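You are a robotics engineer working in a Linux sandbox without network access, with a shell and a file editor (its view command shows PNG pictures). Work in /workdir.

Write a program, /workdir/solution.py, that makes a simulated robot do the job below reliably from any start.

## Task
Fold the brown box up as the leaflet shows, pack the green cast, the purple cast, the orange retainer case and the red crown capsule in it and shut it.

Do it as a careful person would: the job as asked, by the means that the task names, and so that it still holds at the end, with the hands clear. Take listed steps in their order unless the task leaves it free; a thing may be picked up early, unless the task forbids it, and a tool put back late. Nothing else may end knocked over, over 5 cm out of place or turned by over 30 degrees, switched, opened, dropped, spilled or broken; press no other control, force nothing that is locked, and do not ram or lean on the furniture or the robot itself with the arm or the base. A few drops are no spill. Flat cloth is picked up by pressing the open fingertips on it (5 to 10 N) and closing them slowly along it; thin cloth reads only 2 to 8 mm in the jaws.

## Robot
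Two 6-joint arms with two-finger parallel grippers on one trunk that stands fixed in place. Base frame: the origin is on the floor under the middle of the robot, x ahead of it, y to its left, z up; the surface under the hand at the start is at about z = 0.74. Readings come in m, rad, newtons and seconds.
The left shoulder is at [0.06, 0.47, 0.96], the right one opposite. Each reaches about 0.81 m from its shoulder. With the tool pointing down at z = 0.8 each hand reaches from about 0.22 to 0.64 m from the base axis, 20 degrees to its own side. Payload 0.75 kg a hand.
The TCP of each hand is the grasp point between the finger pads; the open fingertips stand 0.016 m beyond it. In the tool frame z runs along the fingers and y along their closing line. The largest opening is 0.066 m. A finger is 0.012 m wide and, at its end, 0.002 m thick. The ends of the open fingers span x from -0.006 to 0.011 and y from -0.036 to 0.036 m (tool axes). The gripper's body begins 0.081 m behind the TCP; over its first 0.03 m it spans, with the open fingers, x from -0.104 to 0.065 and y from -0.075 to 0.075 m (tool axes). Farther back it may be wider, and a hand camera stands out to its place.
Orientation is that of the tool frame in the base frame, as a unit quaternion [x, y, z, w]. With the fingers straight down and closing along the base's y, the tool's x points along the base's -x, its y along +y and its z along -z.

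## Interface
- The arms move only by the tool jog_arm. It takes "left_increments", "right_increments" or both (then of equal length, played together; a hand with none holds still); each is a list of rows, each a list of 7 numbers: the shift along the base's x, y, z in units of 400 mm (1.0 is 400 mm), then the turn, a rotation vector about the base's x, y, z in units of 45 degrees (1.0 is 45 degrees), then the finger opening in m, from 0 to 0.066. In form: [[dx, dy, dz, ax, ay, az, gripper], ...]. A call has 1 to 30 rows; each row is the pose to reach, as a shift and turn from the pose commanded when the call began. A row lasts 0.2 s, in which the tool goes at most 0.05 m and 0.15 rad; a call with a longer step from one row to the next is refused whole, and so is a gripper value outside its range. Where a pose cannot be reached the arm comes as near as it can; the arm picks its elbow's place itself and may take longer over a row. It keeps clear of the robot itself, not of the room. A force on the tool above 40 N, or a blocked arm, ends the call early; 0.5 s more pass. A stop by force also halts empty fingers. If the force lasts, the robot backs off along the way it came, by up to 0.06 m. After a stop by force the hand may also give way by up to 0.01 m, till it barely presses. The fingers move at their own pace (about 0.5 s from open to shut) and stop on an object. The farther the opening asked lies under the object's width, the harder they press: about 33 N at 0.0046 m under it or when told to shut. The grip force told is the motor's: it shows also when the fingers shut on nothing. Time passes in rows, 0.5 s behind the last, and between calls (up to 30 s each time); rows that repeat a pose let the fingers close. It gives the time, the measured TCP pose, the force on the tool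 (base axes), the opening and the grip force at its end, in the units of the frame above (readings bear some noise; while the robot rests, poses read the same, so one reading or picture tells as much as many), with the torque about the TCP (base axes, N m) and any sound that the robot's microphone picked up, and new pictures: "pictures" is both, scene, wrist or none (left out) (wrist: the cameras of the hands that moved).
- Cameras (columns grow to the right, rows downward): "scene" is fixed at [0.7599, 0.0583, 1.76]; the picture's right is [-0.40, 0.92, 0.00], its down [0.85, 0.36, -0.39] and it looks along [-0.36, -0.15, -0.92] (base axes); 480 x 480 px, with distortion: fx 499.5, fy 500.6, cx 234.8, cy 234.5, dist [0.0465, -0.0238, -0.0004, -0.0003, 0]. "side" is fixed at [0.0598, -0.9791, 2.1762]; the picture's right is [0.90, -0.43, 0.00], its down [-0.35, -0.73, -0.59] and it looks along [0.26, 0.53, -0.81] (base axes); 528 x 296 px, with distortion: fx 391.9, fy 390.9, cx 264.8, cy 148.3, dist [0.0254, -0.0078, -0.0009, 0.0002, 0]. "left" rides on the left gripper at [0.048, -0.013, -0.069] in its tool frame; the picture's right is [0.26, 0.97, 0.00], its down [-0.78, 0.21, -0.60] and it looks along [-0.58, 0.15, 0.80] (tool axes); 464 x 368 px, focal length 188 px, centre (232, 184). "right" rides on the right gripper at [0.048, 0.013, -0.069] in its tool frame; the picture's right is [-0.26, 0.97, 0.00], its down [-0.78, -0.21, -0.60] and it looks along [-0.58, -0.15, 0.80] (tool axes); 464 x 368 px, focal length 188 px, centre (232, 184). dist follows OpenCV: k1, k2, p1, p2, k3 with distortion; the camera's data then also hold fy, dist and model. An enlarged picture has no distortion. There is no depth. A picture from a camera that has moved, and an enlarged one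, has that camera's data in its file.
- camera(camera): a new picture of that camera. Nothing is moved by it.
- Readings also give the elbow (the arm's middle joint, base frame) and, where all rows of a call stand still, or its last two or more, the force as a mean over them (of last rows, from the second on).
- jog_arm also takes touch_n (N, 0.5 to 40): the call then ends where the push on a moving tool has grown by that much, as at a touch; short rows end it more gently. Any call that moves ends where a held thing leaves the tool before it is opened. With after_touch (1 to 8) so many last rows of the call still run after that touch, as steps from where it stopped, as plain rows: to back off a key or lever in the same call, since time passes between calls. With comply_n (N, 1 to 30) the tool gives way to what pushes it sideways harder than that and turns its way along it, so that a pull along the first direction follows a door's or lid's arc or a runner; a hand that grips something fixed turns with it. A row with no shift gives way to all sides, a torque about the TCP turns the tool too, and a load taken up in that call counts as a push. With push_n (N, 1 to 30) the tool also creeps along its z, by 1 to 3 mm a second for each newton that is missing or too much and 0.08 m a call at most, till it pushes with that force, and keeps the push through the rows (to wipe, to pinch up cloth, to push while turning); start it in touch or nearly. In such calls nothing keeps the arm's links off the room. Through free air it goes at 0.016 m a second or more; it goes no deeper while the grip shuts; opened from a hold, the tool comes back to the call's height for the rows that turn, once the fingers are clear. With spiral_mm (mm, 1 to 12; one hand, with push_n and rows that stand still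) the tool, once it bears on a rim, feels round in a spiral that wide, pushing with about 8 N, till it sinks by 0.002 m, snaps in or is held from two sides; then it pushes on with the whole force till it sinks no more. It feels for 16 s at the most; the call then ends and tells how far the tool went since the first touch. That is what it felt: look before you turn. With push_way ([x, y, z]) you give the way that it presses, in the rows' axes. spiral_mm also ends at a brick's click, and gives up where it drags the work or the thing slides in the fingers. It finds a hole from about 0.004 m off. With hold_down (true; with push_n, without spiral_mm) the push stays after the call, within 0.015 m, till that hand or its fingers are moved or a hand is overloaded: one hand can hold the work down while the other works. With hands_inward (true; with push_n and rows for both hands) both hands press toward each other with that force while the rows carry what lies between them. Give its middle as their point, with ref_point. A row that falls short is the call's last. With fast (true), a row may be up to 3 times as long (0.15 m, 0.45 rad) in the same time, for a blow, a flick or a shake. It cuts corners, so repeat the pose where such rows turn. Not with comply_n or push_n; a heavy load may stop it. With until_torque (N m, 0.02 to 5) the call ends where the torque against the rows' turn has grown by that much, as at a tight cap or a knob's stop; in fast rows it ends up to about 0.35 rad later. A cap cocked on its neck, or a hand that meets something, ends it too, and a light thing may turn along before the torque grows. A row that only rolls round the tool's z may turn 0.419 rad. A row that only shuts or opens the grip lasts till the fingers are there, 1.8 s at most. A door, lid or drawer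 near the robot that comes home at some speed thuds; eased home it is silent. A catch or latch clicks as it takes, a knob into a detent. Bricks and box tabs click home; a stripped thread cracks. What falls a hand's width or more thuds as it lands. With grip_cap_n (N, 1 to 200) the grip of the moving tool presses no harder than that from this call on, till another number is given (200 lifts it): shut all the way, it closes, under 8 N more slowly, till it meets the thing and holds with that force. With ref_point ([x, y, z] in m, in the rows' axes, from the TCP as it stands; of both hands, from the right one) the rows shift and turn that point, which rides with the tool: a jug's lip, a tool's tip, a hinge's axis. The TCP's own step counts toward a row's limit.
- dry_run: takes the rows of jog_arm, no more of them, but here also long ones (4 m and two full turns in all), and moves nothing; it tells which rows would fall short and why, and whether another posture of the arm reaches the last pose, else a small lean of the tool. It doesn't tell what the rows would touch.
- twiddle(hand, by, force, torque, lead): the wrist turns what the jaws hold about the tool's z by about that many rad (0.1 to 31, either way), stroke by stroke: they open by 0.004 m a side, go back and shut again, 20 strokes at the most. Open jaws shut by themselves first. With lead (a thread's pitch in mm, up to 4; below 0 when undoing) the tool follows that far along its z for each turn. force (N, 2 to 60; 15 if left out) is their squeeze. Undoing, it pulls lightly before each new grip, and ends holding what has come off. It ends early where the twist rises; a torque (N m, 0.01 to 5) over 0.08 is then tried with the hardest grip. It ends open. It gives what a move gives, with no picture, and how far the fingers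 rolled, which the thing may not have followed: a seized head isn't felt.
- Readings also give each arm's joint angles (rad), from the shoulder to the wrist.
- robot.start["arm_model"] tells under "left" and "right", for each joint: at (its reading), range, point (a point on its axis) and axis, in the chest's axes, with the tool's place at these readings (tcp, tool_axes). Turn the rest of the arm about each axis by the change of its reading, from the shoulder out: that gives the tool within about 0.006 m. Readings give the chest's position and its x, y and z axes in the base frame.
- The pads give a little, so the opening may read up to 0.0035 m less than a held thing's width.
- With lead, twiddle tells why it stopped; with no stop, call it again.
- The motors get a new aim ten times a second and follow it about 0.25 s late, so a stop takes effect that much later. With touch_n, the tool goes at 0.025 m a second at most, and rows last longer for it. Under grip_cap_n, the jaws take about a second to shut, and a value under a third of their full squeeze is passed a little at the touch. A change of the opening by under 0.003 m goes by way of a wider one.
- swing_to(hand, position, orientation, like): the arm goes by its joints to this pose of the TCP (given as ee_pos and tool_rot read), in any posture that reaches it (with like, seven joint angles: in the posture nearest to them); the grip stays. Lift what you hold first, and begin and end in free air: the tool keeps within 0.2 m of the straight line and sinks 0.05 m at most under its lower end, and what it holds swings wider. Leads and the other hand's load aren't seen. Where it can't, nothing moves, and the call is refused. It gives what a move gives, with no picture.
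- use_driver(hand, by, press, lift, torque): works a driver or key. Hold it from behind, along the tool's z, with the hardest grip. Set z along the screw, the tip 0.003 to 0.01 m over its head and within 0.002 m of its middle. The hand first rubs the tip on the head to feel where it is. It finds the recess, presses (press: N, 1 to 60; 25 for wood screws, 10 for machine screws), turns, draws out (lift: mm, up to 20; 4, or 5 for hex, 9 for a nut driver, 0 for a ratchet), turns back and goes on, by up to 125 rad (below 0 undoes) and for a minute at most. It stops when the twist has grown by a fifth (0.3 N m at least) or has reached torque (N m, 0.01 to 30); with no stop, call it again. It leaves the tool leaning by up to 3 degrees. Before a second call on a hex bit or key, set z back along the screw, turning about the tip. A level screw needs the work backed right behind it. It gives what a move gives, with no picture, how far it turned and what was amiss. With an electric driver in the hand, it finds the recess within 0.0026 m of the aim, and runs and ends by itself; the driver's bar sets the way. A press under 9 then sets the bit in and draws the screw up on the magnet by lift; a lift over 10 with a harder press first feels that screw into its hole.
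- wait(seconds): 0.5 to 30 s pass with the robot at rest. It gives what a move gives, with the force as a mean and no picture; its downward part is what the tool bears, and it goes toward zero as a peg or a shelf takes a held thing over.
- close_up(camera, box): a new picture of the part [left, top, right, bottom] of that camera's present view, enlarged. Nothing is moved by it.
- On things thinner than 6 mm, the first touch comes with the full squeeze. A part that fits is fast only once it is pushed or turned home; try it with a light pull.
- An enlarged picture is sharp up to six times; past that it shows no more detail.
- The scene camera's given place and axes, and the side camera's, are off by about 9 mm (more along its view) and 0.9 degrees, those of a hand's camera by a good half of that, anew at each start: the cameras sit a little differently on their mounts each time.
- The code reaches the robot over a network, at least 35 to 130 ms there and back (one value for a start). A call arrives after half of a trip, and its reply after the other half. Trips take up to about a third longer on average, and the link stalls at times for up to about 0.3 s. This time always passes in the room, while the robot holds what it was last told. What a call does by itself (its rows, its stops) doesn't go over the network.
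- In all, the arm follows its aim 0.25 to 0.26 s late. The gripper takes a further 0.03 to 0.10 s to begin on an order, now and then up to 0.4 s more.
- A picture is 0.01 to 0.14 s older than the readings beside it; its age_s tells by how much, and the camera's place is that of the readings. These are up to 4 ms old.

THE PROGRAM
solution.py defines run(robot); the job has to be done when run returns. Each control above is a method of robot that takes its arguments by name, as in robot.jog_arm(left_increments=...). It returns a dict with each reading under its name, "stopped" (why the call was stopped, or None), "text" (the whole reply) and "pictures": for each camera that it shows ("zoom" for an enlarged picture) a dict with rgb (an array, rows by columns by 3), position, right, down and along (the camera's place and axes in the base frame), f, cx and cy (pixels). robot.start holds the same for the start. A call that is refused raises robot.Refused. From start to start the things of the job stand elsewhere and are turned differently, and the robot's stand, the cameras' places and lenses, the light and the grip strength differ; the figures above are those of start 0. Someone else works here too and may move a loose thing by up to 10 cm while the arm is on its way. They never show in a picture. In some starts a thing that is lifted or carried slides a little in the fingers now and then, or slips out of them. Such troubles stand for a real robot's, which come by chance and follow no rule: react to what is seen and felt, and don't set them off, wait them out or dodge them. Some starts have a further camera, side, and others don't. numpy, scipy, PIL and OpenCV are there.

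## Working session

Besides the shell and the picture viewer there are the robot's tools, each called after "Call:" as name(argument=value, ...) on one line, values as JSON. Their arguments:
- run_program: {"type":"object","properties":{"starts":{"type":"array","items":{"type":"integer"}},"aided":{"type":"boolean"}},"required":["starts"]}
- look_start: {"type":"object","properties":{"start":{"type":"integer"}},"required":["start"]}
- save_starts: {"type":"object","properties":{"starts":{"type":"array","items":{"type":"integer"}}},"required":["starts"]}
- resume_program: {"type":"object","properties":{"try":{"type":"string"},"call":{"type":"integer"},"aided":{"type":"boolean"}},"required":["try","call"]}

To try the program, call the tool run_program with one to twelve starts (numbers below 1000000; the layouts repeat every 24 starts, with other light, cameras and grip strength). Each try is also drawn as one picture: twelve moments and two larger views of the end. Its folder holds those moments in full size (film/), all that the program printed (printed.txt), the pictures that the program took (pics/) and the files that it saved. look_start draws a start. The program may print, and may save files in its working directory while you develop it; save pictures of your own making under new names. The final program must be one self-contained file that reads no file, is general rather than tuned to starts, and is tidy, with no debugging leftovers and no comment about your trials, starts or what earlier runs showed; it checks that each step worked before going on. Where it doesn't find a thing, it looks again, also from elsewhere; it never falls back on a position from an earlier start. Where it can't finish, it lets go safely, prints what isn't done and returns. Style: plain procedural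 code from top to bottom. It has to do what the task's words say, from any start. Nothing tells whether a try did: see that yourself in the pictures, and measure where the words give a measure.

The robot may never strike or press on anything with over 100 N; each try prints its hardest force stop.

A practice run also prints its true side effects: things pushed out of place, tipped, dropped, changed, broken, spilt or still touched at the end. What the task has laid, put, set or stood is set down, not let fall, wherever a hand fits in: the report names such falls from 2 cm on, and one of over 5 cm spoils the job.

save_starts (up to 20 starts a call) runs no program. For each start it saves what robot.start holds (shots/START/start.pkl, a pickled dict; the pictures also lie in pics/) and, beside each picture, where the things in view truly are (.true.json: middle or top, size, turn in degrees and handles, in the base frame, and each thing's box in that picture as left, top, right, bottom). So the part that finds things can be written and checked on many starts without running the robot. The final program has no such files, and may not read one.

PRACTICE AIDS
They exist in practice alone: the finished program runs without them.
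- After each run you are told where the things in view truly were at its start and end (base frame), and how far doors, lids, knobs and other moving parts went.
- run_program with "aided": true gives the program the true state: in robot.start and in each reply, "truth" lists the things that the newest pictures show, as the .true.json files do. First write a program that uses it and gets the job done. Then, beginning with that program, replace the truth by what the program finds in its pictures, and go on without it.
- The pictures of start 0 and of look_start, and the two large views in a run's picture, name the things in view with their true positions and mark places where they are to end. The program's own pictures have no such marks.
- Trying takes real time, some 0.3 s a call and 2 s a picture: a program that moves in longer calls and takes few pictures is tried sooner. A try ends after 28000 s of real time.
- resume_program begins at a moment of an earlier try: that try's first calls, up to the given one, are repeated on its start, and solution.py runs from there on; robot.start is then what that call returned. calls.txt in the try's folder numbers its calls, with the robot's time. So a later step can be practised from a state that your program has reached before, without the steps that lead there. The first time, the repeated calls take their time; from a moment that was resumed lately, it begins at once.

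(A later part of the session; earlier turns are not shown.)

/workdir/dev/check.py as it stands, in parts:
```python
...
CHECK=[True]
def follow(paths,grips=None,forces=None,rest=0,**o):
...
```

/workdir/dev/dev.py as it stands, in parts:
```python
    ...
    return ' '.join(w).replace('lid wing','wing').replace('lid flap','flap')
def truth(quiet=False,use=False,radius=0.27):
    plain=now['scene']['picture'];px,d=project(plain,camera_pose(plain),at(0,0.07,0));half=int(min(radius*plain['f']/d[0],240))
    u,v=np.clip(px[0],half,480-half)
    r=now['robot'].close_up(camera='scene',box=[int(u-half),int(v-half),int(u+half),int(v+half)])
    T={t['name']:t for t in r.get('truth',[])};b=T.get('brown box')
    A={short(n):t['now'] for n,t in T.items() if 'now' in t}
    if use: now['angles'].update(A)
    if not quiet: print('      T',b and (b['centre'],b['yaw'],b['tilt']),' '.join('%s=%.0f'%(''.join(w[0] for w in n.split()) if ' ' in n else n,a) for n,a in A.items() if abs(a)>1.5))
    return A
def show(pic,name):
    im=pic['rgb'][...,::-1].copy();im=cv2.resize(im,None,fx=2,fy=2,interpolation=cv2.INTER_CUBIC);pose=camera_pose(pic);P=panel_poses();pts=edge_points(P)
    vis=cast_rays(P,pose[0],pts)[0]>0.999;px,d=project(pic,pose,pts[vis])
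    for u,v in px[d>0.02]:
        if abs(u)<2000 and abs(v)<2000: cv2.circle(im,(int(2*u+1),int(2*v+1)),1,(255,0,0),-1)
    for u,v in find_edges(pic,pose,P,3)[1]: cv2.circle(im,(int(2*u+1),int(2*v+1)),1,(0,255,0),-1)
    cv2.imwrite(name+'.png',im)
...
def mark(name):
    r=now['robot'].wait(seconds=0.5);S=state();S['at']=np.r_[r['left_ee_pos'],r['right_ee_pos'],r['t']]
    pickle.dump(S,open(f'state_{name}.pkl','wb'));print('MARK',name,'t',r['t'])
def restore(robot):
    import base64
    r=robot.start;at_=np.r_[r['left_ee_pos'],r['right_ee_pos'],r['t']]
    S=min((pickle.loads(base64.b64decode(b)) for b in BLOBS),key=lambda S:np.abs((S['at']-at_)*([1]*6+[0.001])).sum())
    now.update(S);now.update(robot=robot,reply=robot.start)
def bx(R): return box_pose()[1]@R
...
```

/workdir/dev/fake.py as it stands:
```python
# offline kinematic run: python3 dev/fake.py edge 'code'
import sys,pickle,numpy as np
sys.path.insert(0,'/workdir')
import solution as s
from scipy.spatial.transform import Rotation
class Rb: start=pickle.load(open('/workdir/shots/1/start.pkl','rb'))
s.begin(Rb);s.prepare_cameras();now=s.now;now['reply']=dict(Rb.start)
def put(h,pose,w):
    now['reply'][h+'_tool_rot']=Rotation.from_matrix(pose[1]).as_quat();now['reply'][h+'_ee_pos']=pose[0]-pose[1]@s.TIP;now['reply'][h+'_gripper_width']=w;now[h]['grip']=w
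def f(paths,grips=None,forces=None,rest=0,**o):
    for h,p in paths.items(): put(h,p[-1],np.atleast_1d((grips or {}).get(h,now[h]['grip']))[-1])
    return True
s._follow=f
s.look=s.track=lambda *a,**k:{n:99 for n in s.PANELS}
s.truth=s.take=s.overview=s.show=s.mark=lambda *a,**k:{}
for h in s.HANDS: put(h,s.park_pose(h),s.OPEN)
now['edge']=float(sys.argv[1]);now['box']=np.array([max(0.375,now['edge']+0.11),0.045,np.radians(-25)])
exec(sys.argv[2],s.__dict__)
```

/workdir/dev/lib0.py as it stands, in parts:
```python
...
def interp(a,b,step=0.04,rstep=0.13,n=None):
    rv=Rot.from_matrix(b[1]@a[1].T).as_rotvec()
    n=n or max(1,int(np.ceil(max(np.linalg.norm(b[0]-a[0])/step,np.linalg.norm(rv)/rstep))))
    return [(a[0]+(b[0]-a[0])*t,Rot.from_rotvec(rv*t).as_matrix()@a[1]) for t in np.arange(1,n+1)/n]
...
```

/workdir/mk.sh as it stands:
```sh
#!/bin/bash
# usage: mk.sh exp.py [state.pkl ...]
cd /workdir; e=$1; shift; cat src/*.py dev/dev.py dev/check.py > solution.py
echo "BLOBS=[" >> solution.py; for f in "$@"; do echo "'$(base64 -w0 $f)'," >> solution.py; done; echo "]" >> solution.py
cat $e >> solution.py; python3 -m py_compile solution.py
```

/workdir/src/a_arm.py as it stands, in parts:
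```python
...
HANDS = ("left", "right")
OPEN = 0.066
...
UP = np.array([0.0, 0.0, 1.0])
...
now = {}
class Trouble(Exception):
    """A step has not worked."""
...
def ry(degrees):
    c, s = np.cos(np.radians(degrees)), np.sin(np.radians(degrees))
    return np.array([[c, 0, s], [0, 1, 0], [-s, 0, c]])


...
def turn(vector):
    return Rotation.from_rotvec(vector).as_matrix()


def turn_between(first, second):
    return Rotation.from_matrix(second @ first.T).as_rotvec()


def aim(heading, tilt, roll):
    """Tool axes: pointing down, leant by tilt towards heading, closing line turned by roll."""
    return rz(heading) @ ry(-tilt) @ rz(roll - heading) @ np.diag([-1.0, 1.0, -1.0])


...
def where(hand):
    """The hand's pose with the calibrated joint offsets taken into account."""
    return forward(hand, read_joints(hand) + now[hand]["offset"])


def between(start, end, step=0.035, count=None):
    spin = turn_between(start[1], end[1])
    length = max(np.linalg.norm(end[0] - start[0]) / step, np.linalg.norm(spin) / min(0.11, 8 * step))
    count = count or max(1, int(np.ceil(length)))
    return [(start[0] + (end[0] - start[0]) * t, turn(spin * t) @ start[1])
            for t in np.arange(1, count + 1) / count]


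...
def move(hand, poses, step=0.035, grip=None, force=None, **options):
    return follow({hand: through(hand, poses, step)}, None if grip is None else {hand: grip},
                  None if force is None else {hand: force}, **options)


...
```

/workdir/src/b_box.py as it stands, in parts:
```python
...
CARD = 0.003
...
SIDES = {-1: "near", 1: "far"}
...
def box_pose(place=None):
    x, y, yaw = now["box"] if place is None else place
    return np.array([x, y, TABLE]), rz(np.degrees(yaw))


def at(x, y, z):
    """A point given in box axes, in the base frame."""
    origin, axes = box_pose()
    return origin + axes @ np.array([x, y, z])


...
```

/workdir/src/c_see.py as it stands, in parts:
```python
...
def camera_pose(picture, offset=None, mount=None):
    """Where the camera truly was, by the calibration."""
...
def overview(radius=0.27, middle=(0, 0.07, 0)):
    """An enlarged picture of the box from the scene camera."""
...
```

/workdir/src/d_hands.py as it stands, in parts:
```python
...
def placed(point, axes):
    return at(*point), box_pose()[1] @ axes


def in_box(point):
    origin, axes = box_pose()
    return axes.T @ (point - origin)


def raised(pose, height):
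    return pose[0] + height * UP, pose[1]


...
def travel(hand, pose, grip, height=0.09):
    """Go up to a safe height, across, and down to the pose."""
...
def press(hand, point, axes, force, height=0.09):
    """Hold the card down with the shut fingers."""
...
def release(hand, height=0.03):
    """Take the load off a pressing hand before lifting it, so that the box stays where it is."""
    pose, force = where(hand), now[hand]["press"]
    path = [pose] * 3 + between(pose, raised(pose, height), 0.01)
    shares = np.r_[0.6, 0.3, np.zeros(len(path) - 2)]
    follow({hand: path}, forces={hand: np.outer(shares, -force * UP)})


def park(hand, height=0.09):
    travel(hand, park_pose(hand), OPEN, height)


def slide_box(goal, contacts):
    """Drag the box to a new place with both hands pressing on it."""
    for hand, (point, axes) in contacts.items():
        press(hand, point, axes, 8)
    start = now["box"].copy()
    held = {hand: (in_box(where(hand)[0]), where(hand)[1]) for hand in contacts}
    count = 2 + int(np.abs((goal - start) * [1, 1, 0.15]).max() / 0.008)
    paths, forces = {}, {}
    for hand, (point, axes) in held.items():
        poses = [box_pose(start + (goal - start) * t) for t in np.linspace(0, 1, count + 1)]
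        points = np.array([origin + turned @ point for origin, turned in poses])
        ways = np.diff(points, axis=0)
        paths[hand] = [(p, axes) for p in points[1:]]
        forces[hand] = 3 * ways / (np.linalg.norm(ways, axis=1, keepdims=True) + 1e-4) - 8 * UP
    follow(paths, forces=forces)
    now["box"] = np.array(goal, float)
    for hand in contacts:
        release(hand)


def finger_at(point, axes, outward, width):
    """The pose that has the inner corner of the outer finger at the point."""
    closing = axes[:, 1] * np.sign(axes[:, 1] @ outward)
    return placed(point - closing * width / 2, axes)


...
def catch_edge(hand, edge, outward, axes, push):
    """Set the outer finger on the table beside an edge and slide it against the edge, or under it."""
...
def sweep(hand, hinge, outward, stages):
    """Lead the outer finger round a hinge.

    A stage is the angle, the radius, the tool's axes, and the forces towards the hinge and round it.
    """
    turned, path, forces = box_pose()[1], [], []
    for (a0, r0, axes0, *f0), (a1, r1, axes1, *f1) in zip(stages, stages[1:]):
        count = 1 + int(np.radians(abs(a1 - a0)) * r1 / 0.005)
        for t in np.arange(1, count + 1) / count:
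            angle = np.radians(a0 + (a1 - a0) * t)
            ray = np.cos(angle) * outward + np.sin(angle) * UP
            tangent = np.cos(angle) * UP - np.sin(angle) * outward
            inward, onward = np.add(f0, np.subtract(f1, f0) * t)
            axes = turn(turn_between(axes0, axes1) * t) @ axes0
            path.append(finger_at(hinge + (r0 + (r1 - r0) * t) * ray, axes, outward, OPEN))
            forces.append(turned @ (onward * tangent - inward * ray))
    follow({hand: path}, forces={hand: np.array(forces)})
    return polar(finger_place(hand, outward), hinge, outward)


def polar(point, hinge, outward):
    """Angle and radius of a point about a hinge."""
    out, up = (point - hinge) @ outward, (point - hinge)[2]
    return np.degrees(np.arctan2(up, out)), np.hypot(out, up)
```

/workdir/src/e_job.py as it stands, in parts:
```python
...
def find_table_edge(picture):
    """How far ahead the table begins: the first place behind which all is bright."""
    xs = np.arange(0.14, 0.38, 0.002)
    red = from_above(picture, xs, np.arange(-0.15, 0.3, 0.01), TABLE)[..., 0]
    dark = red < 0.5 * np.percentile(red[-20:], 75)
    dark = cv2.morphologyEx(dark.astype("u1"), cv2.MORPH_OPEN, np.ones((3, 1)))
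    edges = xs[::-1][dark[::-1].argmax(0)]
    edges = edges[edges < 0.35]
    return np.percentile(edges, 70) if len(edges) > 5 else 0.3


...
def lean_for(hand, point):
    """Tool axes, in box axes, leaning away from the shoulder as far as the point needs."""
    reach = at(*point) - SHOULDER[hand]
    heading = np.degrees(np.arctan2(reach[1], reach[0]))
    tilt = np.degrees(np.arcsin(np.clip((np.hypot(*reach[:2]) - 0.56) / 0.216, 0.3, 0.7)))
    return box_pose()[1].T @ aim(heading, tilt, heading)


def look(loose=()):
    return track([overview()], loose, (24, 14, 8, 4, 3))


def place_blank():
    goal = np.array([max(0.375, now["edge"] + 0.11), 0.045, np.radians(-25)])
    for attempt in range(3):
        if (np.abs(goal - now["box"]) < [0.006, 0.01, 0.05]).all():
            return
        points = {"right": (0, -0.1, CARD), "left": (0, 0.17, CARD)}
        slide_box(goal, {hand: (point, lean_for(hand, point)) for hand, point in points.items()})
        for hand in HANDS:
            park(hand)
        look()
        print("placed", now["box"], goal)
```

View /workdir/tmp/a.png

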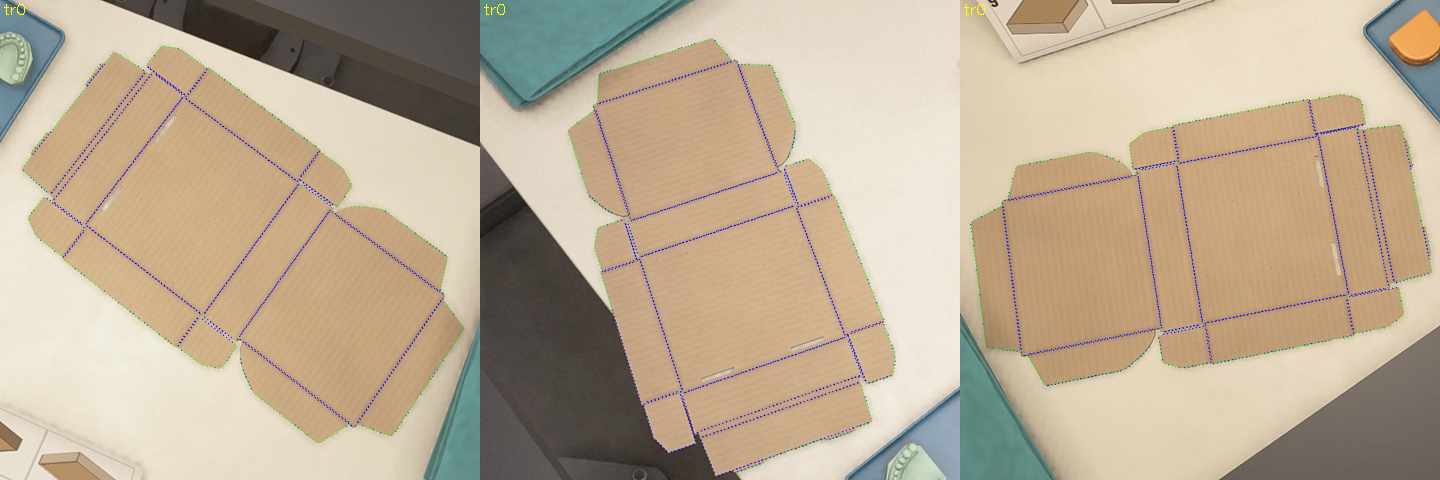

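```bash
cd /workdir && rm src/d_job.py
python3 - <<'E'
s=open('src/d_hands.py').read()
a=s.index('def slide_box');b=s.index('def finger_at')
s=s[:a]+'''def slide_box(goal, contacts):
    """Drag the box to a new place with the hands pressing on it."""
    for hand, (point, axes) in contacts.items():
        press(hand, point, axes, 7)
    start = now["box"].copy()
    held = {hand: (in_box(where(hand)[0]), where(hand)[1]) for hand in contacts}
    count = 2 + int(np.abs((goal - start) * [1, 1, 0.15]).max() / 0.008)
    poses = [box_pose(start + (goal - start) * t) for t in np.arange(1, count + 1) / count]
    paths = {hand: [(origin + turned @ point, axes) for origin, turned in poses] for hand, (point, axes) in held.items()}
    for pull in (4, 6, 8, 10):
        forces = {}
        for hand, path in paths.items():
            ways = np.diff([where(hand)[0]] + [point for point, _ in path], axis=0) * [1, 1, 0]
            forces[hand] = pull * ways / (np.linalg.norm(ways, axis=1, keepdims=True) + 1e-4) - 7 * UP
        follow(paths, forces=forces)
        paths = {hand: between(where(hand), path[-1], 0.005) for hand, path in paths.items()
                 if np.linalg.norm((where(hand)[0] - path[-1][0])[:2]) > 0.004}
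        if not paths:
            break
    now["box"] = np.array(goal, float)
    for hand in contacts:
        release(hand)


'''+s[b:]
s+='''
def rock_box(hand, wall, axes, pivot, spin):
    """Pinch a standing wall and tip the box about a crease that the other hand holds down, and back."""
    pose = placed(wall, axes)
    travel(hand, raised(pose, 0.04), 0.03)
    move(hand, [pose], 0.01)
    follow({hand: [where(hand)] * 3}, {hand: 0.0})
    if now["reply"][hand + "_gripper_width"] < 0.0003 and False:
        raise Trouble("the wall is not between the fingers")
    (point, axes), centre, spin = where(hand), at(*pivot), box_pose()[1] @ spin
    arc = [(centre + turn(spin * t) @ (point - centre), turn(spin * t) @ axes) for t in np.linspace(0, 1, 15)]
    follow({hand: arc[1:]}, forces={hand: 3 * UP})
    print("rocked", now["reply"][hand + "_gripper_width"], now["reply"][hand + "_grip_force"]); truth()
    follow({hand: arc[-2:4:-1]})
    follow({hand: [arc[5]] * 3 + between(arc[5], raised(arc[5], 0.05), 0.015)}, {hand: 0.03})

'''
open('src/d_hands.py','w').write(s)
s=open('src/e_job.py').read()
s=s.replace("np.percentile(edges, 70)","np.percentile(edges, 85)")
s+='''

def crease_far_side():
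    """Hold the far side down and lift the opposite edge, so that the far side stays a little raised."""
    spot = (0.112, 0.04, CARD)
    press("right", spot, lean_for("right", spot), 20)
    hinge, axes = np.array([0.0915, 0.07, 0.0015]), ry(-12) @ aim(0, 0, -90)
    angle, radius = polar(catch_edge("left", np.array([-0.1367, 0.07, 0.001]), -X, axes, 10), hinge, -X)
    print(angle, radius)
    print(sweep("left", hinge, -X, [(angle, radius, axes, 11, 0), (33, radius - 0.002, axes, 11, 3)])); truth()
    sweep("left", hinge, -X, [(33, radius - 0.002, axes, 6, 0), (16, radius, axes, 3, 0), (16, radius + 0.012, axes, 0, 0)])
    release("right")


def fold_side(sign):
    """Get a finger under a side and bend it past upright, so that it springs back to upright."""
    hand, helper = ("right", "left") if sign > 0 else ("left", "right")
    outward, along = sign * X, -0.055 if sign > 0 else 0.06
    spot = (0.0, -0.6 * along, CARD)
    press(helper, spot, aim(-90 * sign, 30, -90 * sign), 24)
    lean = 12 + max(0, now["box"][0] - 0.375) * 300 * (sign > 0)
    low, high = (ry(tilt * sign) @ aim(90 * sign, lean, 90 * sign) for tilt in (20, 3))
    hinge = np.array([0.0915 * sign, along, 0.0015])
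    angle, radius = polar(catch_edge(hand, hinge + 0.042 * outward, outward, low, 6), hinge, outward)
    print(angle, radius); truth()
    stages = [(angle, radius, low, 9, 2), (20, radius, low, 7, 7), (45, radius - 0.002, low, 3, 8),
              (75, 0.035, high, 0, 9), (104, 0.035, high, 0, 9)]
    print(sweep(hand, hinge, outward, stages[:3])); truth()
    print(sweep(hand, hinge, outward, stages[2:])); truth()
    sweep(hand, hinge, outward, [(100, 0.035, high, 0, 6), (78, 0.037, high, 0, 0), (72, 0.065, high, 0, 0)])
    release(helper)
    now["angles"][SIDES[sign] + " side"] = 88


def crease_near_side():
    """Hold the near side down and tip the box up by the far side."""
    press("left", (-0.112, 0.055, CARD), aim(-90, 20, -90), 20)
    lean = 15 + max(0, now["box"][0] - 0.375) * 250
    rock_box("right", (0.0915, 0.0, 0.018), aim(90, lean, 90), (-0.0915, 0, 0.0015), np.radians(-37) * Y)
    release("left")
'''
open('src/e_job.py','w').write(s)
s=open('src/d_hands.py').read()
s=s.replace("count = 1 + int(np.radians(abs(a1 - a0)) * r1 / 0.005)","count = 1 + int(np.hypot(np.radians(a1 - a0) * r1, r1 - r0) / (0.004 + r1 / 60))")
open('src/d_hands.py','w').write(s)
E
cat > tmp/e.py <<'E'
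def both_park():
    for h in HANDS: park(h,0.1)
def go():
    place_blank();truth();mark('placed')
    crease_far_side();both_park();print(look(['far side'])['far side'],now['box'],now['angles']);truth()
    fold_side(1);both_park();print(look(['far side'])['far side'],now['box'],now['angles']);truth();show(overview(),'tr1');mark('far')
    crease_near_side();both_park();print(look(['near side','far side'])['near side'],now['box'],now['angles']);truth()
    fold_side(-1);both_park();print(look(['near side','far side'])['near side'],now['box'],now['angles']);truth();show(overview(),'tr2');mark('near')
def run(robot):
    restore(robot);go()
E
./mk.sh tmp/e.py runs/019_start*/state_survey.pkl; for e in 0.2 0.32; do echo == $e; python3 dev/fake.py $e "go()" 2>&1 | grep -v '^[(0-9-]\|^rocked'; done
```

```text
== 0.2
  !! right sweep<fold_side<go reach 0.546 pitch 1.11 roll 0.53 lift 1.09 dummy/other dummy -3
  !! right sweep<fold_side<go reach 0.530 pitch 0.99 roll 0.36 lift 0.99 dummy/other dummy 3
  !! right rock_box<crease_near_side<go reach 0.570 pitch 0.98 roll 0.32 lift 1.21 finger/far side 0
  !! left sweep<fold_side<go reach 0.432 pitch 0.75 roll 1.41 lift 0.74 dummy/other dummy -3
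  !! left sweep<fold_side<go reach 0.427 pitch 0.76 roll 1.40 lift 0.72 dummy/other dummy 3
== 0.32
  !! right sweep<fold_side<go reach 0.533 pitch 0.85 roll 0.80 lift 1.07 dummy/other dummy 3
  !! right rock_box<crease_near_side<go reach 0.562 pitch 0.71 roll 0.55 lift 1.21 finger/far side 0
  !! right rock_box<crease_near_side<go reach 0.559 pitch 0.70 roll 0.51 lift 1.18 finger/far side -1
  !! left sweep<fold_side<go reach 0.472 pitch 0.85 roll 1.49 lift 0.84 dummy/other dummy -3
  !! left sweep<fold_side<go reach 0.467 pitch 0.85 roll 1.46 lift 0.82 dummy/other dummy 3
```

```bash
cd /workdir && sed -i 's/press(helper, spot, aim(-90 \* sign, 30, -90 \* sign), 24)/press(helper, spot, aim(-90 * sign, 30, -90 * sign - 25), 24)/' src/e_job.py && ./mk.sh tmp/e.py runs/019_start*/state_survey.pkl; for e in 0.2 0.32; do echo == $e; python3 dev/fake.py $e "go()" 2>&1 | grep -v '^[(0-9-]\|^rocked'; done
```

```text
== 0.2
  !! right rock_box<crease_near_side<go reach 0.570 pitch 0.98 roll 0.32 lift 1.21 finger/far side 0
== 0.32
  !! right rock_box<crease_near_side<go reach 0.562 pitch 0.71 roll 0.55 lift 1.21 finger/far side 0
  !! right rock_box<crease_near_side<go reach 0.559 pitch 0.70 roll 0.51 lift 1.18 finger/far side -1
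```

Call:
resume_program(try="019_start3", call=38, aided=true)

```text
start 3: the program ran to its end; ended at 260 s after 93 calls; force stops 0; side effects: none; picture: runs/020_start3/film.png
truly, at the start (base frame, m): brown box middle [0.308, -0.007, 0.741], turned 0.0 degrees; green cast middle [0.351, -0.233, 0.758], turned -85.0 degrees; brown box inside top [0.308, -0.006, 0.743], turned 0.0 degrees; purple cast middle [0.46, -0.308, 0.758], turned -85.0 degrees; orange retainer case middle [0.454, -0.222, 0.757], turned -85.0 degrees; red crown capsule middle [0.361, -0.322, 0.755], turned -85.0 degrees; brown box left side middle [0.194, -0.006, 0.741], turned to 0.0 degrees (shut 90.0, open 0.0); brown box front wall middle [0.307, -0.112, 0.741], turned to -0.0 degrees (shut 90.0, open 0.0); brown box back wall middle [0.309, 0.097, 0.741], turned to -0.0 degrees (shut 90.0, open 0.0); brown box wall top middle [0.307, -0.137, 0.741], turned to -0.0 degrees (shut 90.0, open 0.0); brown box right side middle [0.422, -0.008, 0.741], turned to 0.0 degrees (shut 90.0, open 0.0); brown box left back ear middle [0.195, 0.097, 0.741], turned to 0.0 degrees (shut 90.0, open 0.0); brown box left front ear middle [0.193, -0.113, 0.741], turned to -0.0 degrees (shut 90.0, open 0.0); brown box inner wall middle [0.307, -0.163, 0.741], turned to 0.0 degrees (shut 90.0, open 0.0); brown box right back ear middle [0.423, 0.095, 0.741], turned to 0.0 degrees (shut 90.0, open 0.0); brown box right front ear middle [0.421, -0.115, 0.741], turned to -0.0 degrees (shut 90.0, open 0.0)
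truly, at the end (base frame, m): brown box middle [0.379, 0.038, 0.741], turned -25.0 degrees; green cast middle [0.351, -0.233, 0.758], turned -85.0 degrees; brown box inside top [0.379, 0.04, 0.743], turned -25.0 degrees; purple cast middle [0.46, -0.308, 0.758], turned -85.0 degrees; orange retainer case middle [0.454, -0.222, 0.757], turned -85.0 degrees; red crown capsule middle [0.361, -0.322, 0.755], turned -85.0 degrees; teal t-shirt middle [0.336, -0.55, 0.785], its own corners (two of the hem, then the upper outer ends) [[0.38, -0.414, 0.746], [0.354, -0.55, 0.745], [0.259, -0.464, 0.747], [0.415, -0.48, 0.745]], the middle of its top edge [0.327, -0.69, 0.753], 13% lying open; folded teal t-shirt middle [0.402, 0.503, 0.769], turned -89.0 degrees; folded teal t-shirt middle [0.407, 0.507, 0.749], turned -91.0 degrees; brown box left lid wing middle [0.37, 0.269, 0.742], turned to 0.3 degrees (shut 90.0, open 0.0); dispatch tray middle [0.406, -0.271, 0.746], turned -85.0 degrees; grey laundry basket middle [0.465, -0.55, 0.765], turned -90.0 degrees; brown box left back ear middle [0.319, 0.18, 0.742], turned to 1.2 degrees (shut 90.0, open 0.0); brown box lid flap middle [0.503, 0.309, 0.742], turned to 0.5 degrees (shut 90.0, open 0.0); brown box lid middle [0.464, 0.223, 0.741], turned to -0.0 degrees (shut 90.0, open 0.0); teal t-shirt middle [0.586, -0.55, 0.785], its own corners (two of the hem, then the upper outer ends) [[0.61, -0.41, 0.746], [0.604, -0.548, 0.745], [0.498, -0.476, 0.747], [0.654, -0.471, 0.745]], the middle of its top edge [0.596, -0.69, 0.753], 13% lying open
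truly, parts that move: brown box left side turns from 90 (shut) to 0 (open) degrees: 0 at the start, -0.1 to 12.2 on the way, 0.3 at the end; brown box front wall turns from 90 (shut) to 0 (open) degrees: -0 at the start, -0 to 1.7 on the way, 0.3 at the end; brown box back wall turns from 90 (shut) to 0 (open) degrees: -0 at the start, -0 to 9.3 on the way, 0 at the end; brown box wall top turns from 90 (shut) to 0 (open) degrees: -0 at the start, -0 to 0.9 on the way, 0.8 at the end; brown box right side turns from 90 (shut) to 0 (open) degrees: 0 at the start, 0 to 121.4 on the way, 46.2 at the end; brown box left back ear turns from 90 (shut) to 0 (open) degrees: 0 at the start, 0 to 1.2 on the way, 1.2 at the end; brown box left front ear turns from 90 (shut) to 0 (open) degrees: -0 at the start, -0 to 0.1 on the way, 0.1 at the end; brown box inner wall turns from 90 (shut) to 0 (open) degrees: 0 at the start, 0 to 0.1 on the way, 0.1 at the end
placed [ 0.3695  0.0382 -0.3387] [ 0.375   0.045  -0.4363]
placed [ 0.3766  0.0433 -0.4144] [ 0.375   0.045  -0.4363]
      T ([0.379, 0.045, 0.742], -24.0, 0) 
MARK placed t 118.1
-0.2448473474519497 0.22596980336935796
(np.float64(34.30425800319692), np.float64(0.2248325823964273))
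      T ([0.393, 0.036, 0.79], -23.0, 32) fs=32 fbe=2 ns=12 bw=9 fw=3 fw=2
40 [ 0.3763  0.0394 -0.414 ] {'far side': np.float64(9.450669795723963)}
      T ([0.379, 0.042, 0.741], -24.0, 0) 
0.4561360575269029 0.042407096697375746
      T ([0.379, 0.042, 0.741], -24.0, 0) fs=8
(np.float64(47.22663537413781), np.float64(0.03996385010085937))
      T ([0.379, 0.042, 0.741], -24.0, 0) fs=51
(np.float64(118.99901865520542), np.float64(0.037410330423722674))
      T ([0.379, 0.042, 0.741], -24.0, 0) fs=121
39 [ 0.3759  0.0394 -0.417 ] {'far side': np.float64(59.624724530676055)}
      T ([0.379, 0.042, 0.741], -24.0, 0) 
MARK far t 189.5
  !! right move<rock_box<crease_near_side reach 0.570 pitch 1.04 roll 0.36 lift 1.20 finger/far side 2
rocked 0.0 22.8
      T ([0.378, 0.042, 0.741], -24.0, 0) fs=46
41 [ 0.3756  0.0396 -0.4166] {'far side': np.float64(44.84669767568082), 'near side': np.float64(2.3089963856771236)}
      T ([0.378, 0.042, 0.742], -24.0, 0) 
0.7592317770721465 0.04273277458644743
      T ([0.378, 0.04, 0.741], -24.0, 0) fs=46
(np.float64(73.91071937169508), np.float64(0.043606491841801896))
      T ([0.379, 0.039, 0.741], -25.0, 0) fs=46
(np.float64(118.86545713972849), np.float64(0.043302258448149646))
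      T ([0.379, 0.039, 0.741], -25.0, 0) fs=46
0 [ 0.376   0.036  -0.4348] {'far side': np.float64(45.18993881056492), 'near side': np.float64(147.66137662138465)}
      T ([0.379, 0.038, 0.741], -25.0, 0) 
MARK near t 260.1
```

```bash
cd /workdir && grep -n "s wait" runs/020_start3/calls.txt && python3 - <<'E'
s=open('dev/dev.py').read()
s=s.replace("def truth(quiet=False,use=False,radius=0.27):","def truth(c=(0,0.07,0),radius=0.27,quiet=False,use=False):").replace("camera_pose(plain),at(0,0.07,0))","camera_pose(plain),at(*c))")
open('dev/dev.py','w').write(s)
E
cat > tmp/e.py <<'E'
def go():
    now['angles']['far side']=46
    T=lambda:truth((0.09,0,0.02),0.1)
    T()
    press('left',(-0.02,0.045,CARD),aim(-90,35,-135),20)
    h='right';hinge=np.array([0.0915,-0.055,0.0015]);ax=lambda t:ry(t)@aim(90,15,90)
    def pt(a,r): return hinge+r*(np.cos(np.radians(a))*X+np.sin(np.radians(a))*UP)
    def swp(st):
        path=[];F=[]
        for (a0,r0,f0),(a1,r1,f1) in zip(st,st[1:]):
            n=1+int(np.hypot(np.radians(a1-a0)*r1,r1-r0)/0.005)
            for t in np.arange(1,n+1)/n:
                a=a0+(a1-a0)*t;path.append(placed(pt(a,r0+(r1-r0)*t),ax(np.interp(a,[40,100,150],[30,5,0]))));F.append(bx((f0+(f1-f0)*t)*(np.cos(np.radians(a))*UP-np.sin(np.radians(a))*X)))
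        follow({h:path},forces={h:np.array(F)});print(np.round(polar(in_box(where(h)[0]),hinge,X),3),now['reply'][h+'_force'])
    travel(h,placed(pt(25,0.06),ax(30)),0.0);move(h,[placed(pt(25,0.036),ax(30))],0.008)
    CHECK[0]=False;now['angles']['far side']=100
    last=25
    for a,dwell in((90,0),(140,0),(140,15),(168,0),(168,15),(168,30)):
        swp([(last,0.036,0),(last+20,0.036,1),(a,0.036,4)]);T()
        if dwell: now['robot'].wait(seconds=dwell)
        last=30;swp([(a,0.036,0),(last,0.036,0)]);T();now['robot'].wait(seconds=4);T()
    now['robot'].wait(seconds=30);T()
def run(robot):
    restore(robot);go()
E
./mk.sh tmp/e.py runs/020_start3/state_far.pkl
```

```text
38:38 63.5 s wait
64:64 118.1 s wait
97:97 189.5 s wait
131:131 260.1 s wait
```

Call:
resume_program(try="020_start3", call=97, aided=true)

```text
start 3: the program ran to its end; ended at 370 s after 47 calls; force stops 0; side effects: post box is still touched; picture: runs/021_start3/film.png
truly, at the start (base frame, m): brown box middle [0.308, -0.007, 0.741], turned 0.0 degrees; green cast middle [0.351, -0.233, 0.758], turned -85.0 degrees; brown box inside top [0.308, -0.006, 0.743], turned 0.0 degrees; purple cast middle [0.46, -0.308, 0.758], turned -85.0 degrees; orange retainer case middle [0.454, -0.222, 0.757], turned -85.0 degrees; red crown capsule middle [0.361, -0.322, 0.755], turned -85.0 degrees; brown box left side middle [0.194, -0.006, 0.741], turned to 0.0 degrees (shut 90.0, open 0.0); brown box front wall middle [0.307, -0.112, 0.741], turned to -0.0 degrees (shut 90.0, open 0.0); brown box back wall middle [0.309, 0.097, 0.741], turned to -0.0 degrees (shut 90.0, open 0.0); brown box wall top middle [0.307, -0.137, 0.741], turned to -0.0 degrees (shut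 90.0, open 0.0); brown box right side middle [0.422, -0.008, 0.741], turned to 0.0 degrees (shut 90.0, open 0.0); brown box left back ear middle [0.195, 0.097, 0.741], turned to 0.0 degrees (shut 90.0, open 0.0); brown box left front ear middle [0.193, -0.113, 0.741], turned to -0.0 degrees (shut 90.0, open 0.0); brown box inner wall middle [0.307, -0.163, 0.741], turned to 0.0 degrees (shut 90.0, open 0.0); brown box right back ear middle [0.423, 0.095, 0.741], turned to 0.0 degrees (shut 90.0, open 0.0); brown box right front ear middle [0.421, -0.115, 0.741], turned to -0.0 degrees (shut 90.0, open 0.0)
truly, at the end (base frame, m): brown box middle [0.378, 0.042, 0.741], turned -24.0 degrees; green cast middle [0.351, -0.233, 0.758], turned -85.0 degrees; brown box inside top [0.378, 0.044, 0.743], turned -24.0 degrees; purple cast middle [0.46, -0.308, 0.758], turned -85.0 degrees; orange retainer case middle [0.454, -0.222, 0.757], turned -85.0 degrees; red crown capsule middle [0.361, -0.322, 0.755], turned -85.0 degrees; brown box right front ear middle [0.437, -0.092, 0.766], turned to -43.2 degrees (shut 90.0, open 0.0); brown box back wall middle [0.42, 0.138, 0.741], turned to 0.2 degrees (shut 90.0, open 0.0); brown box right side middle [0.459, 0.006, 0.764], turned to 95.8 degrees (shut 90.0, open 0.0); brown box left back ear middle [0.316, 0.183, 0.742], turned to 0.2 degrees (shut 90.0, open 0.0); brown box left side middle [0.273, 0.088, 0.742], turned to 0.4 degrees (shut 90.0, open 0.0); brown box right back ear middle [0.514, 0.087, 0.765], turned to -43.8 degrees (shut 90.0, open 0.0); brown box front wall middle [0.336, -0.053, 0.742], turned to -0.0 degrees (shut 90.0, open 0.0); brown box lid middle [0.46, 0.228, 0.742], turned to -0.2 degrees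 (shut 90.0, open 0.0); brown box wall top middle [0.325, -0.077, 0.742], turned to 0.7 degrees (shut 90.0, open 0.0); brown box inner wall middle [0.315, -0.1, 0.742], turned to 0.0 degrees (shut 90.0, open 0.0)
truly, parts that move: brown box left side turns from 90 (shut) to 0 (open) degrees: 0 at the start, -0.1 to 12.2 on the way, 0.4 at the end; brown box front wall turns from 90 (shut) to 0 (open) degrees: -0 at the start, -0 to 1.7 on the way, -0 at the end; brown box back wall turns from 90 (shut) to 0 (open) degrees: -0 at the start, -0 to 9.3 on the way, 0.2 at the end; brown box wall top turns from 90 (shut) to 0 (open) degrees: -0 at the start, -0 to 0.9 on the way, 0.7 at the end; brown box right side turns from 90 (shut) to 0 (open) degrees: 0 at the start, 0 to 160.1 on the way, 95.8 at the end; brown box left back ear turns from 90 (shut) to 0 (open) degrees: 0 at the start, 0 to 0.2 on the way, 0.2 at the end; brown box left front ear turns from 90 (shut) to 0 (open) degrees: -0 at the start, -0 to 0.1 on the way, 0 at the end; brown box inner wall turns from 90 (shut) to 0 (open) degrees: 0 at the start, 0 to 0.1 on the way, 0 at the end
      T ([0.379, 0.042, 0.741], -24.0, 0) 
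[95.626  0.032] [15.8, 9.4, -5.7]
      T ([0.379, 0.042, 0.741], -24.0, 0) fs=102
[31.891  0.039] [-15.5, -10.5, 3.0]
      T ([0.379, 0.042, 0.741], -24.0, 0) fs=60
      T ([0.379, 0.042, 0.741], -24.0, 0) fs=60
[129.767   0.033] [12.5, 7.4, 0.9]
      T ([0.379, 0.042, 0.741], -24.0, 0) ffe=-2 fs=135 fbe=-2
[33.389  0.039] [-15.4, -8.9, 3.6]
      T ([0.378, 0.042, 0.741], -24.0, 0) fs=69
      T ([0.378, 0.042, 0.741], -24.0, 0) fs=69
[131.129   0.033] [11.8, 4.4, 2.9]
      T ([0.378, 0.042, 0.741], -24.0, 0) ffe=-3 fs=136 fbe=-3
[33.062  0.038] [-15.9, -9.8, 3.4]
      T ([0.378, 0.042, 0.741], -24.0, 0) fs=81
      T ([0.378, 0.042, 0.741], -24.0, 0) fs=81
[137.936   0.03 ] [4.5, -4.9, 19.0]
      T ([0.378, 0.042, 0.741], -24.0, 0) ffe=-17 fs=143 fbe=-17
[32.643  0.039] [-15.4, -9.6, 2.4]
      T ([0.378, 0.042, 0.741], -24.0, 0) ffe=-6 fs=83 fbe=-6
      T ([0.378, 0.042, 0.741], -24.0, 0) ffe=-6 fs=83 fbe=-6
[141.266   0.03 ] [5.4, -2.6, 18.5]
      T ([0.378, 0.042, 0.741], -24.0, 0) ffe=-24 fs=145 fbe=-24
[32.861  0.038] [-15.4, -9.4, 3.6]
      T ([0.378, 0.042, 0.741], -24.0, 0) ffe=-36 fs=94 fbe=-36
      T ([0.378, 0.042, 0.741], -24.0, 0) ffe=-36 fs=94 fbe=-36
[155.174   0.033] [2.4, -1.8, 15.6]
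      T ([0.378, 0.042, 0.741], -24.0, 0) ffe=-71 fs=159 fbe=-71
[32.359  0.038] [-15.4, -9.6, 3.3]
      T ([0.378, 0.042, 0.741], -24.0, 0) ffe=-43 fs=96 fbe=-44
      T ([0.378, 0.042, 0.741], -24.0, 0) ffe=-43 fs=96 fbe=-44
      T ([0.378, 0.042, 0.741], -24.0, 0) ffe=-43 fs=96 fbe=-44
```

```bash
cd /workdir
python3 - <<'E'
s=open('src/d_hands.py').read()
a=s.index('def finger_at');b=s.index('def rock_box')
s=s[:a]+'''def fingertip(hand, way):
    """Where the inner corner of the finger on the tool's +y (way 1) or -y (way -1) side is, in box axes."""
    point, axes = where(hand)
    return in_box(point + axes[:, 1] * way * now["reply"][hand + "_gripper_width"] / 2)


def finger_at(point, axes, way, width):
    return placed(point - axes[:, 1] * way * width / 2, axes)


def catch_edge(hand, edge, outward, axes, push):
    """Set the outer finger on the table beside an edge and slide it against the edge, or under it."""
    way = np.sign(axes[:, 1] @ outward)
    travel(hand, finger_at(edge + 0.009 * outward + 0.016 * UP, axes, way, OPEN), OPEN)
    move(hand, [finger_at(edge + 0.008 * outward, axes, way, OPEN)], 0.004, force=-3 * UP)
    start = fingertip(hand, way)
    end = start - outward * ((start - edge) @ outward + 0.001)
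    force = -(push + 4) * box_pose()[1] @ outward - 7 * UP
    move(hand, [finger_at(end, axes, way, OPEN)], 0.003, force=force, rest=1)
    return fingertip(hand, way)


def polar(point, hinge):
    """Angle and radius of a point about a hinge: a point on it, the way at 0 degrees and the way at 90."""
    out, up = (point - hinge[0]) @ hinge[1], (point - hinge[0]) @ hinge[2]
    return (np.degrees(np.arctan2(up, out)) + 60) % 360 - 60, np.hypot(out, up)


def on_arc(hinge, angle, radius):
    return hinge[0] + radius * (np.cos(np.radians(angle)) * hinge[1] + np.sin(np.radians(angle)) * hinge[2])


def sweep(hand, hinge, way, stages):
    """Lead a fingertip round a hinge.

    A stage is the angle, the radius, the tool's axes, and the forces towards the hinge and round it.
    """
    path, forces = [], []
    for (a0, r0, axes0, *f0), (a1, r1, axes1, *f1) in zip(stages, stages[1:]):
        spin = turn_between(axes0, axes1)
        count = 1 + int(max(np.hypot(np.radians(a1 - a0) * r1, r1 - r0) / (0.004 + r1 / 60), np.linalg.norm(spin) / 0.06))
        for t in np.arange(1, count + 1) / count:
            angle, (inward, onward) = a0 + (a1 - a0) * t, np.add(f0, np.subtract(f1, f0) * t)
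            path.append(finger_at(on_arc(hinge, angle, r0 + (r1 - r0) * t), turn(spin * t) @ axes0, way, now[hand]["grip"]))
            forces.append(box_pose()[1] @ (on_arc(hinge, angle + 90, onward) - on_arc(hinge, angle, inward)))
    follow({hand: path}, forces={hand: np.array(forces)})
    return polar(fingertip(hand, way), hinge)


def bend(hand, hinge, way, stages, seconds):
    """Sweep, push on until the last angle is reached, and stay there so that the crease sets."""
    goal, radius, axes, inward, onward = stages[-1]
    angle = sweep(hand, hinge, way, stages)[0]
    for attempt in range(3):
        print("  bend", angle, goal, onward)
        if angle > goal - 2.5:
            break
        onward += min(2.5, 0.7 + 0.2 * (goal - angle))
        angle = sweep(hand, hinge, way, [(angle, radius, axes, inward, onward), (goal, radius, axes, inward, onward)])[0]
    truth(hinge[0], 0.1)
    now["robot"].wait(seconds=seconds)
    return angle


'''+s[b:]
s=s.replace('''    if now["reply"][hand + "_gripper_width"] < 0.0003 and False:
        raise Trouble("the wall is not between the fingers")
''','')
s=s.replace("truth()\n    follow({hand: arc[-2","truth()\n    now[\"robot\"].wait(seconds=4)\n    follow({hand: arc[-2")
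s=s.replace("arc[-2:4:-1]","arc[-2:5:-1]").replace("arc[5]","arc[6]")
open('src/d_hands.py','w').write(s)
s=open('src/e_job.py').read()
a=s.index('def crease_far_side')
s=s[:a]+'''def crease_far_side():
    """Hold the far side down and lift the opposite edge, so that the far side stays a little raised."""
    spot = (0.112, 0.04, CARD)
    press("right", spot, lean_for("right", spot), 20)
    hinge, axes = (np.array([0.0915, 0.07, 0.0015]), -X, UP), ry(-12) @ aim(0, 0, -90)
    angle, radius = polar(catch_edge("left", np.array([-0.1367, 0.07, 0.001]), -X, axes, 10), hinge)
    sweep("left", hinge, -1, [(angle, radius, axes, 11, 0), (33, radius - 0.002, axes, 11, 3)]); truth()
    now["robot"].wait(seconds=4)
    sweep("left", hinge, -1, [(33, radius - 0.002, axes, 6, 0), (16, radius, axes, 3, 0), (16, radius + 0.012, axes, 0, 0)])
    release("right")


def fold_side(sign):
    """Get a finger under a side and bend it far past upright, so that it springs back to nearly upright."""
    hand, helper = ("right", "left") if sign > 0 else ("left", "right")
    along = -0.055 if sign > 0 else 0.06
    press(helper, (-0.01 * sign, -0.7 * along, CARD), aim(-90 * sign, 33, -90 * sign - 30), 24)
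    lean = 12 + max(0, now["box"][0] - 0.375) * 300 * (sign > 0)
    low, high = (ry(tilt * sign) @ aim(90 * sign, lean, 90 * sign) for tilt in (20, 8))
    hinge = np.array([0.0915 * sign, along, 0.0015]), sign * X, UP
    angle, radius = polar(catch_edge(hand, on_arc(hinge, 0, 0.042), sign * X, low, 6), hinge)
    bend(hand, hinge, -1, [(angle, radius, low, 9, 2), (20, radius, low, 7, 6), (45, radius - 0.002, low, 3, 6),
                           (75, 0.035, high, 0, 5), (135, 0.035, high, 0, 5)], 20)
    sweep(hand, hinge, -1, [(130, 0.035, high, 0, 3), (68, 0.037, high, 0, 0), (62, 0.06, high, 0, 0)])
    release(helper)
    now["angles"][SIDES[sign] + " side"] = 82


def wall_point(sign, along, height):
    """A point in the middle of a side's thickness, and the turn by which that side leans."""
    lean = ry(sign * (90 - now["angles"][SIDES[sign] + " side"]))
    return np.array([0.0915 * sign, along, 0.0015]) + lean @ UP * height, lean


def crease_near_side():
    """Hold the near side down and tip the box up by the far side."""
    press("left", (-0.112, 0.055, CARD), aim(-90, 20, -90), 20)
    point, lean = wall_point(1, 0.0, 0.02)
    axes = lean @ aim(90, 15 + max(0, now["box"][0] - 0.375) * 250, 90)
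    rock_box("right", point, axes, (-0.0915, 0, 0.0015), np.radians(-37) * Y)
    release("left")


def fold_ear(sign, end):
    """Push an ear round into the box; end is -1 at the front and 1 at the back."""
    hand = "right" if end < 0 else "left"
    point, lean = wall_point(sign, 0.0782 * end, 0.022)
    hinge, axes = (point, end * Y, lean @ X * -sign), aim(-90 * end, 10, -90 * end)
    travel(hand, placed(on_arc(hinge, -25, 0.04), axes), 0.0)
    bend(hand, hinge, 0, [(-25, 0.04, axes, 0, 0), (0, 0.04, axes, 0, 1.5), (125, 0.04, axes, 0, 1.5)], 12)
    sweep(hand, hinge, 0, [(125, 0.04, axes, 0, 0), (55, 0.042, axes, 0, 0)])
    now["angles"][SIDES[sign] + (" front ear" if end < 0 else " back ear")] = 80
'''
s=s.replace('''def place_blank():
    goal = np.array([max(0.375, now["edge"] + 0.11), 0.045, np.radians(-25)])
    for attempt in range(3):
        if (np.abs(goal - now["box"]) < [0.006, 0.01, 0.05]).all():
            return
        points = {"right": (0, -0.1, CARD), "left": (0, 0.17, CARD)}
''','''def place_blank(x, y, yaw):
    goal = np.array([x, y, np.radians(yaw)])
    for attempt in range(3):
        if (np.abs(goal - now["box"]) < [0.006, 0.01, 0.05]).all():
            return
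        goal = goal + (goal - now["box"]) * [0.1, 0.1, 0.15]
        points = {"right": (0, -0.11, CARD), "left": (0, 0.17, CARD)}
''').replace('''        print("placed", now["box"], goal)
''','''        goal = np.array([x, y, np.radians(yaw)])
        print("placed", now["box"], goal)
''')
open('src/e_job.py','w').write(s)
E
cat > tmp/e.py <<'E'
def both_park():
    for h in HANDS: park(h,0.1)
def lk(*n,name=None):
    both_park();c=look(n);print('LOOK',now['box'],{k:(round(now['angles'].get(k,0)),c[k]) for k in n})
    if name: show(overview(),name)
def go():
    crease_far_side();lk('far side')
    fold_side(1);lk('far side');mark('far')
    crease_near_side();lk('near side','far side')
    fold_side(-1);lk('near side','far side',name='tr1');mark('near')
    place_blank(max(0.385,now['edge']+0.075),0.03,0)
    press('left',(0,0.05,CARD),aim(-90,30,-90),12)
    fold_ear(1,-1);fold_ear(-1,-1);release('left');lk('near side','far side','near front ear','far front ear',name='tr2');truth((0,-0.06,0),0.13);mark('ears')
def run(robot):
    restore(robot);go()
E
./mk.sh tmp/e.py runs/020_start3/state_placed.pkl; for e in 0.2 0.32; do echo == $e; python3 dev/fake.py $e "
class R_: wait=lambda *a,**k:0
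now['robot']=R_();go()" 2>&1 | grep '!!\|Err\|line'; done
```

```text
== 0.2
  !! right rock_box<crease_near_side<go reach 0.579 pitch 1.09 roll 0.41 lift 1.26 finger/far side 2
  !! left slide_box<place_blank<go reach 0.405 pitch 0.39 roll 0.23 lift 0.76 finger/near back ear -1
  !! right sweep<bend<fold_ear reach 0.563 pitch 1.10 roll 0.95 lift 1.16 dummy/other dummy -4
  !! right sweep<fold_ear<go reach 0.559 pitch 1.08 roll 0.88 lift 1.14 dummy/other dummy -4
  !! right sweep<bend<fold_ear reach 0.488 pitch 0.83 roll 0.72 lift 0.90 dummy/other dummy -4
  !! right sweep<fold_ear<go reach 0.486 pitch 0.82 roll 0.72 lift 0.89 dummy/other dummy -4
== 0.32
  !! right rock_box<crease_near_side<go reach 0.574 pitch 0.85 roll 0.62 lift 1.26 finger/far side 2
  !! right rock_box<crease_near_side<go reach 0.570 pitch 0.82 roll 0.59 lift 1.23 finger/far side 1
  !! left slide_box<place_blank<go reach 0.447 pitch 0.50 roll 0.34 lift 0.86 finger/near back ear -0
  !! right sweep<bend<fold_ear reach 0.571 pitch 1.14 roll 0.95 lift 1.19 dummy/other dummy -4
  !! right sweep<fold_ear<go reach 0.566 pitch 1.12 roll 0.89 lift 1.17 dummy/other dummy -4
  !! right sweep<bend<fold_ear reach 0.493 pitch 0.84 roll 0.74 lift 0.92 dummy/other dummy -4
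  !! right sweep<fold_ear<go reach 0.492 pitch 0.84 roll 0.74 lift 0.91 dummy/other dummy -4
```

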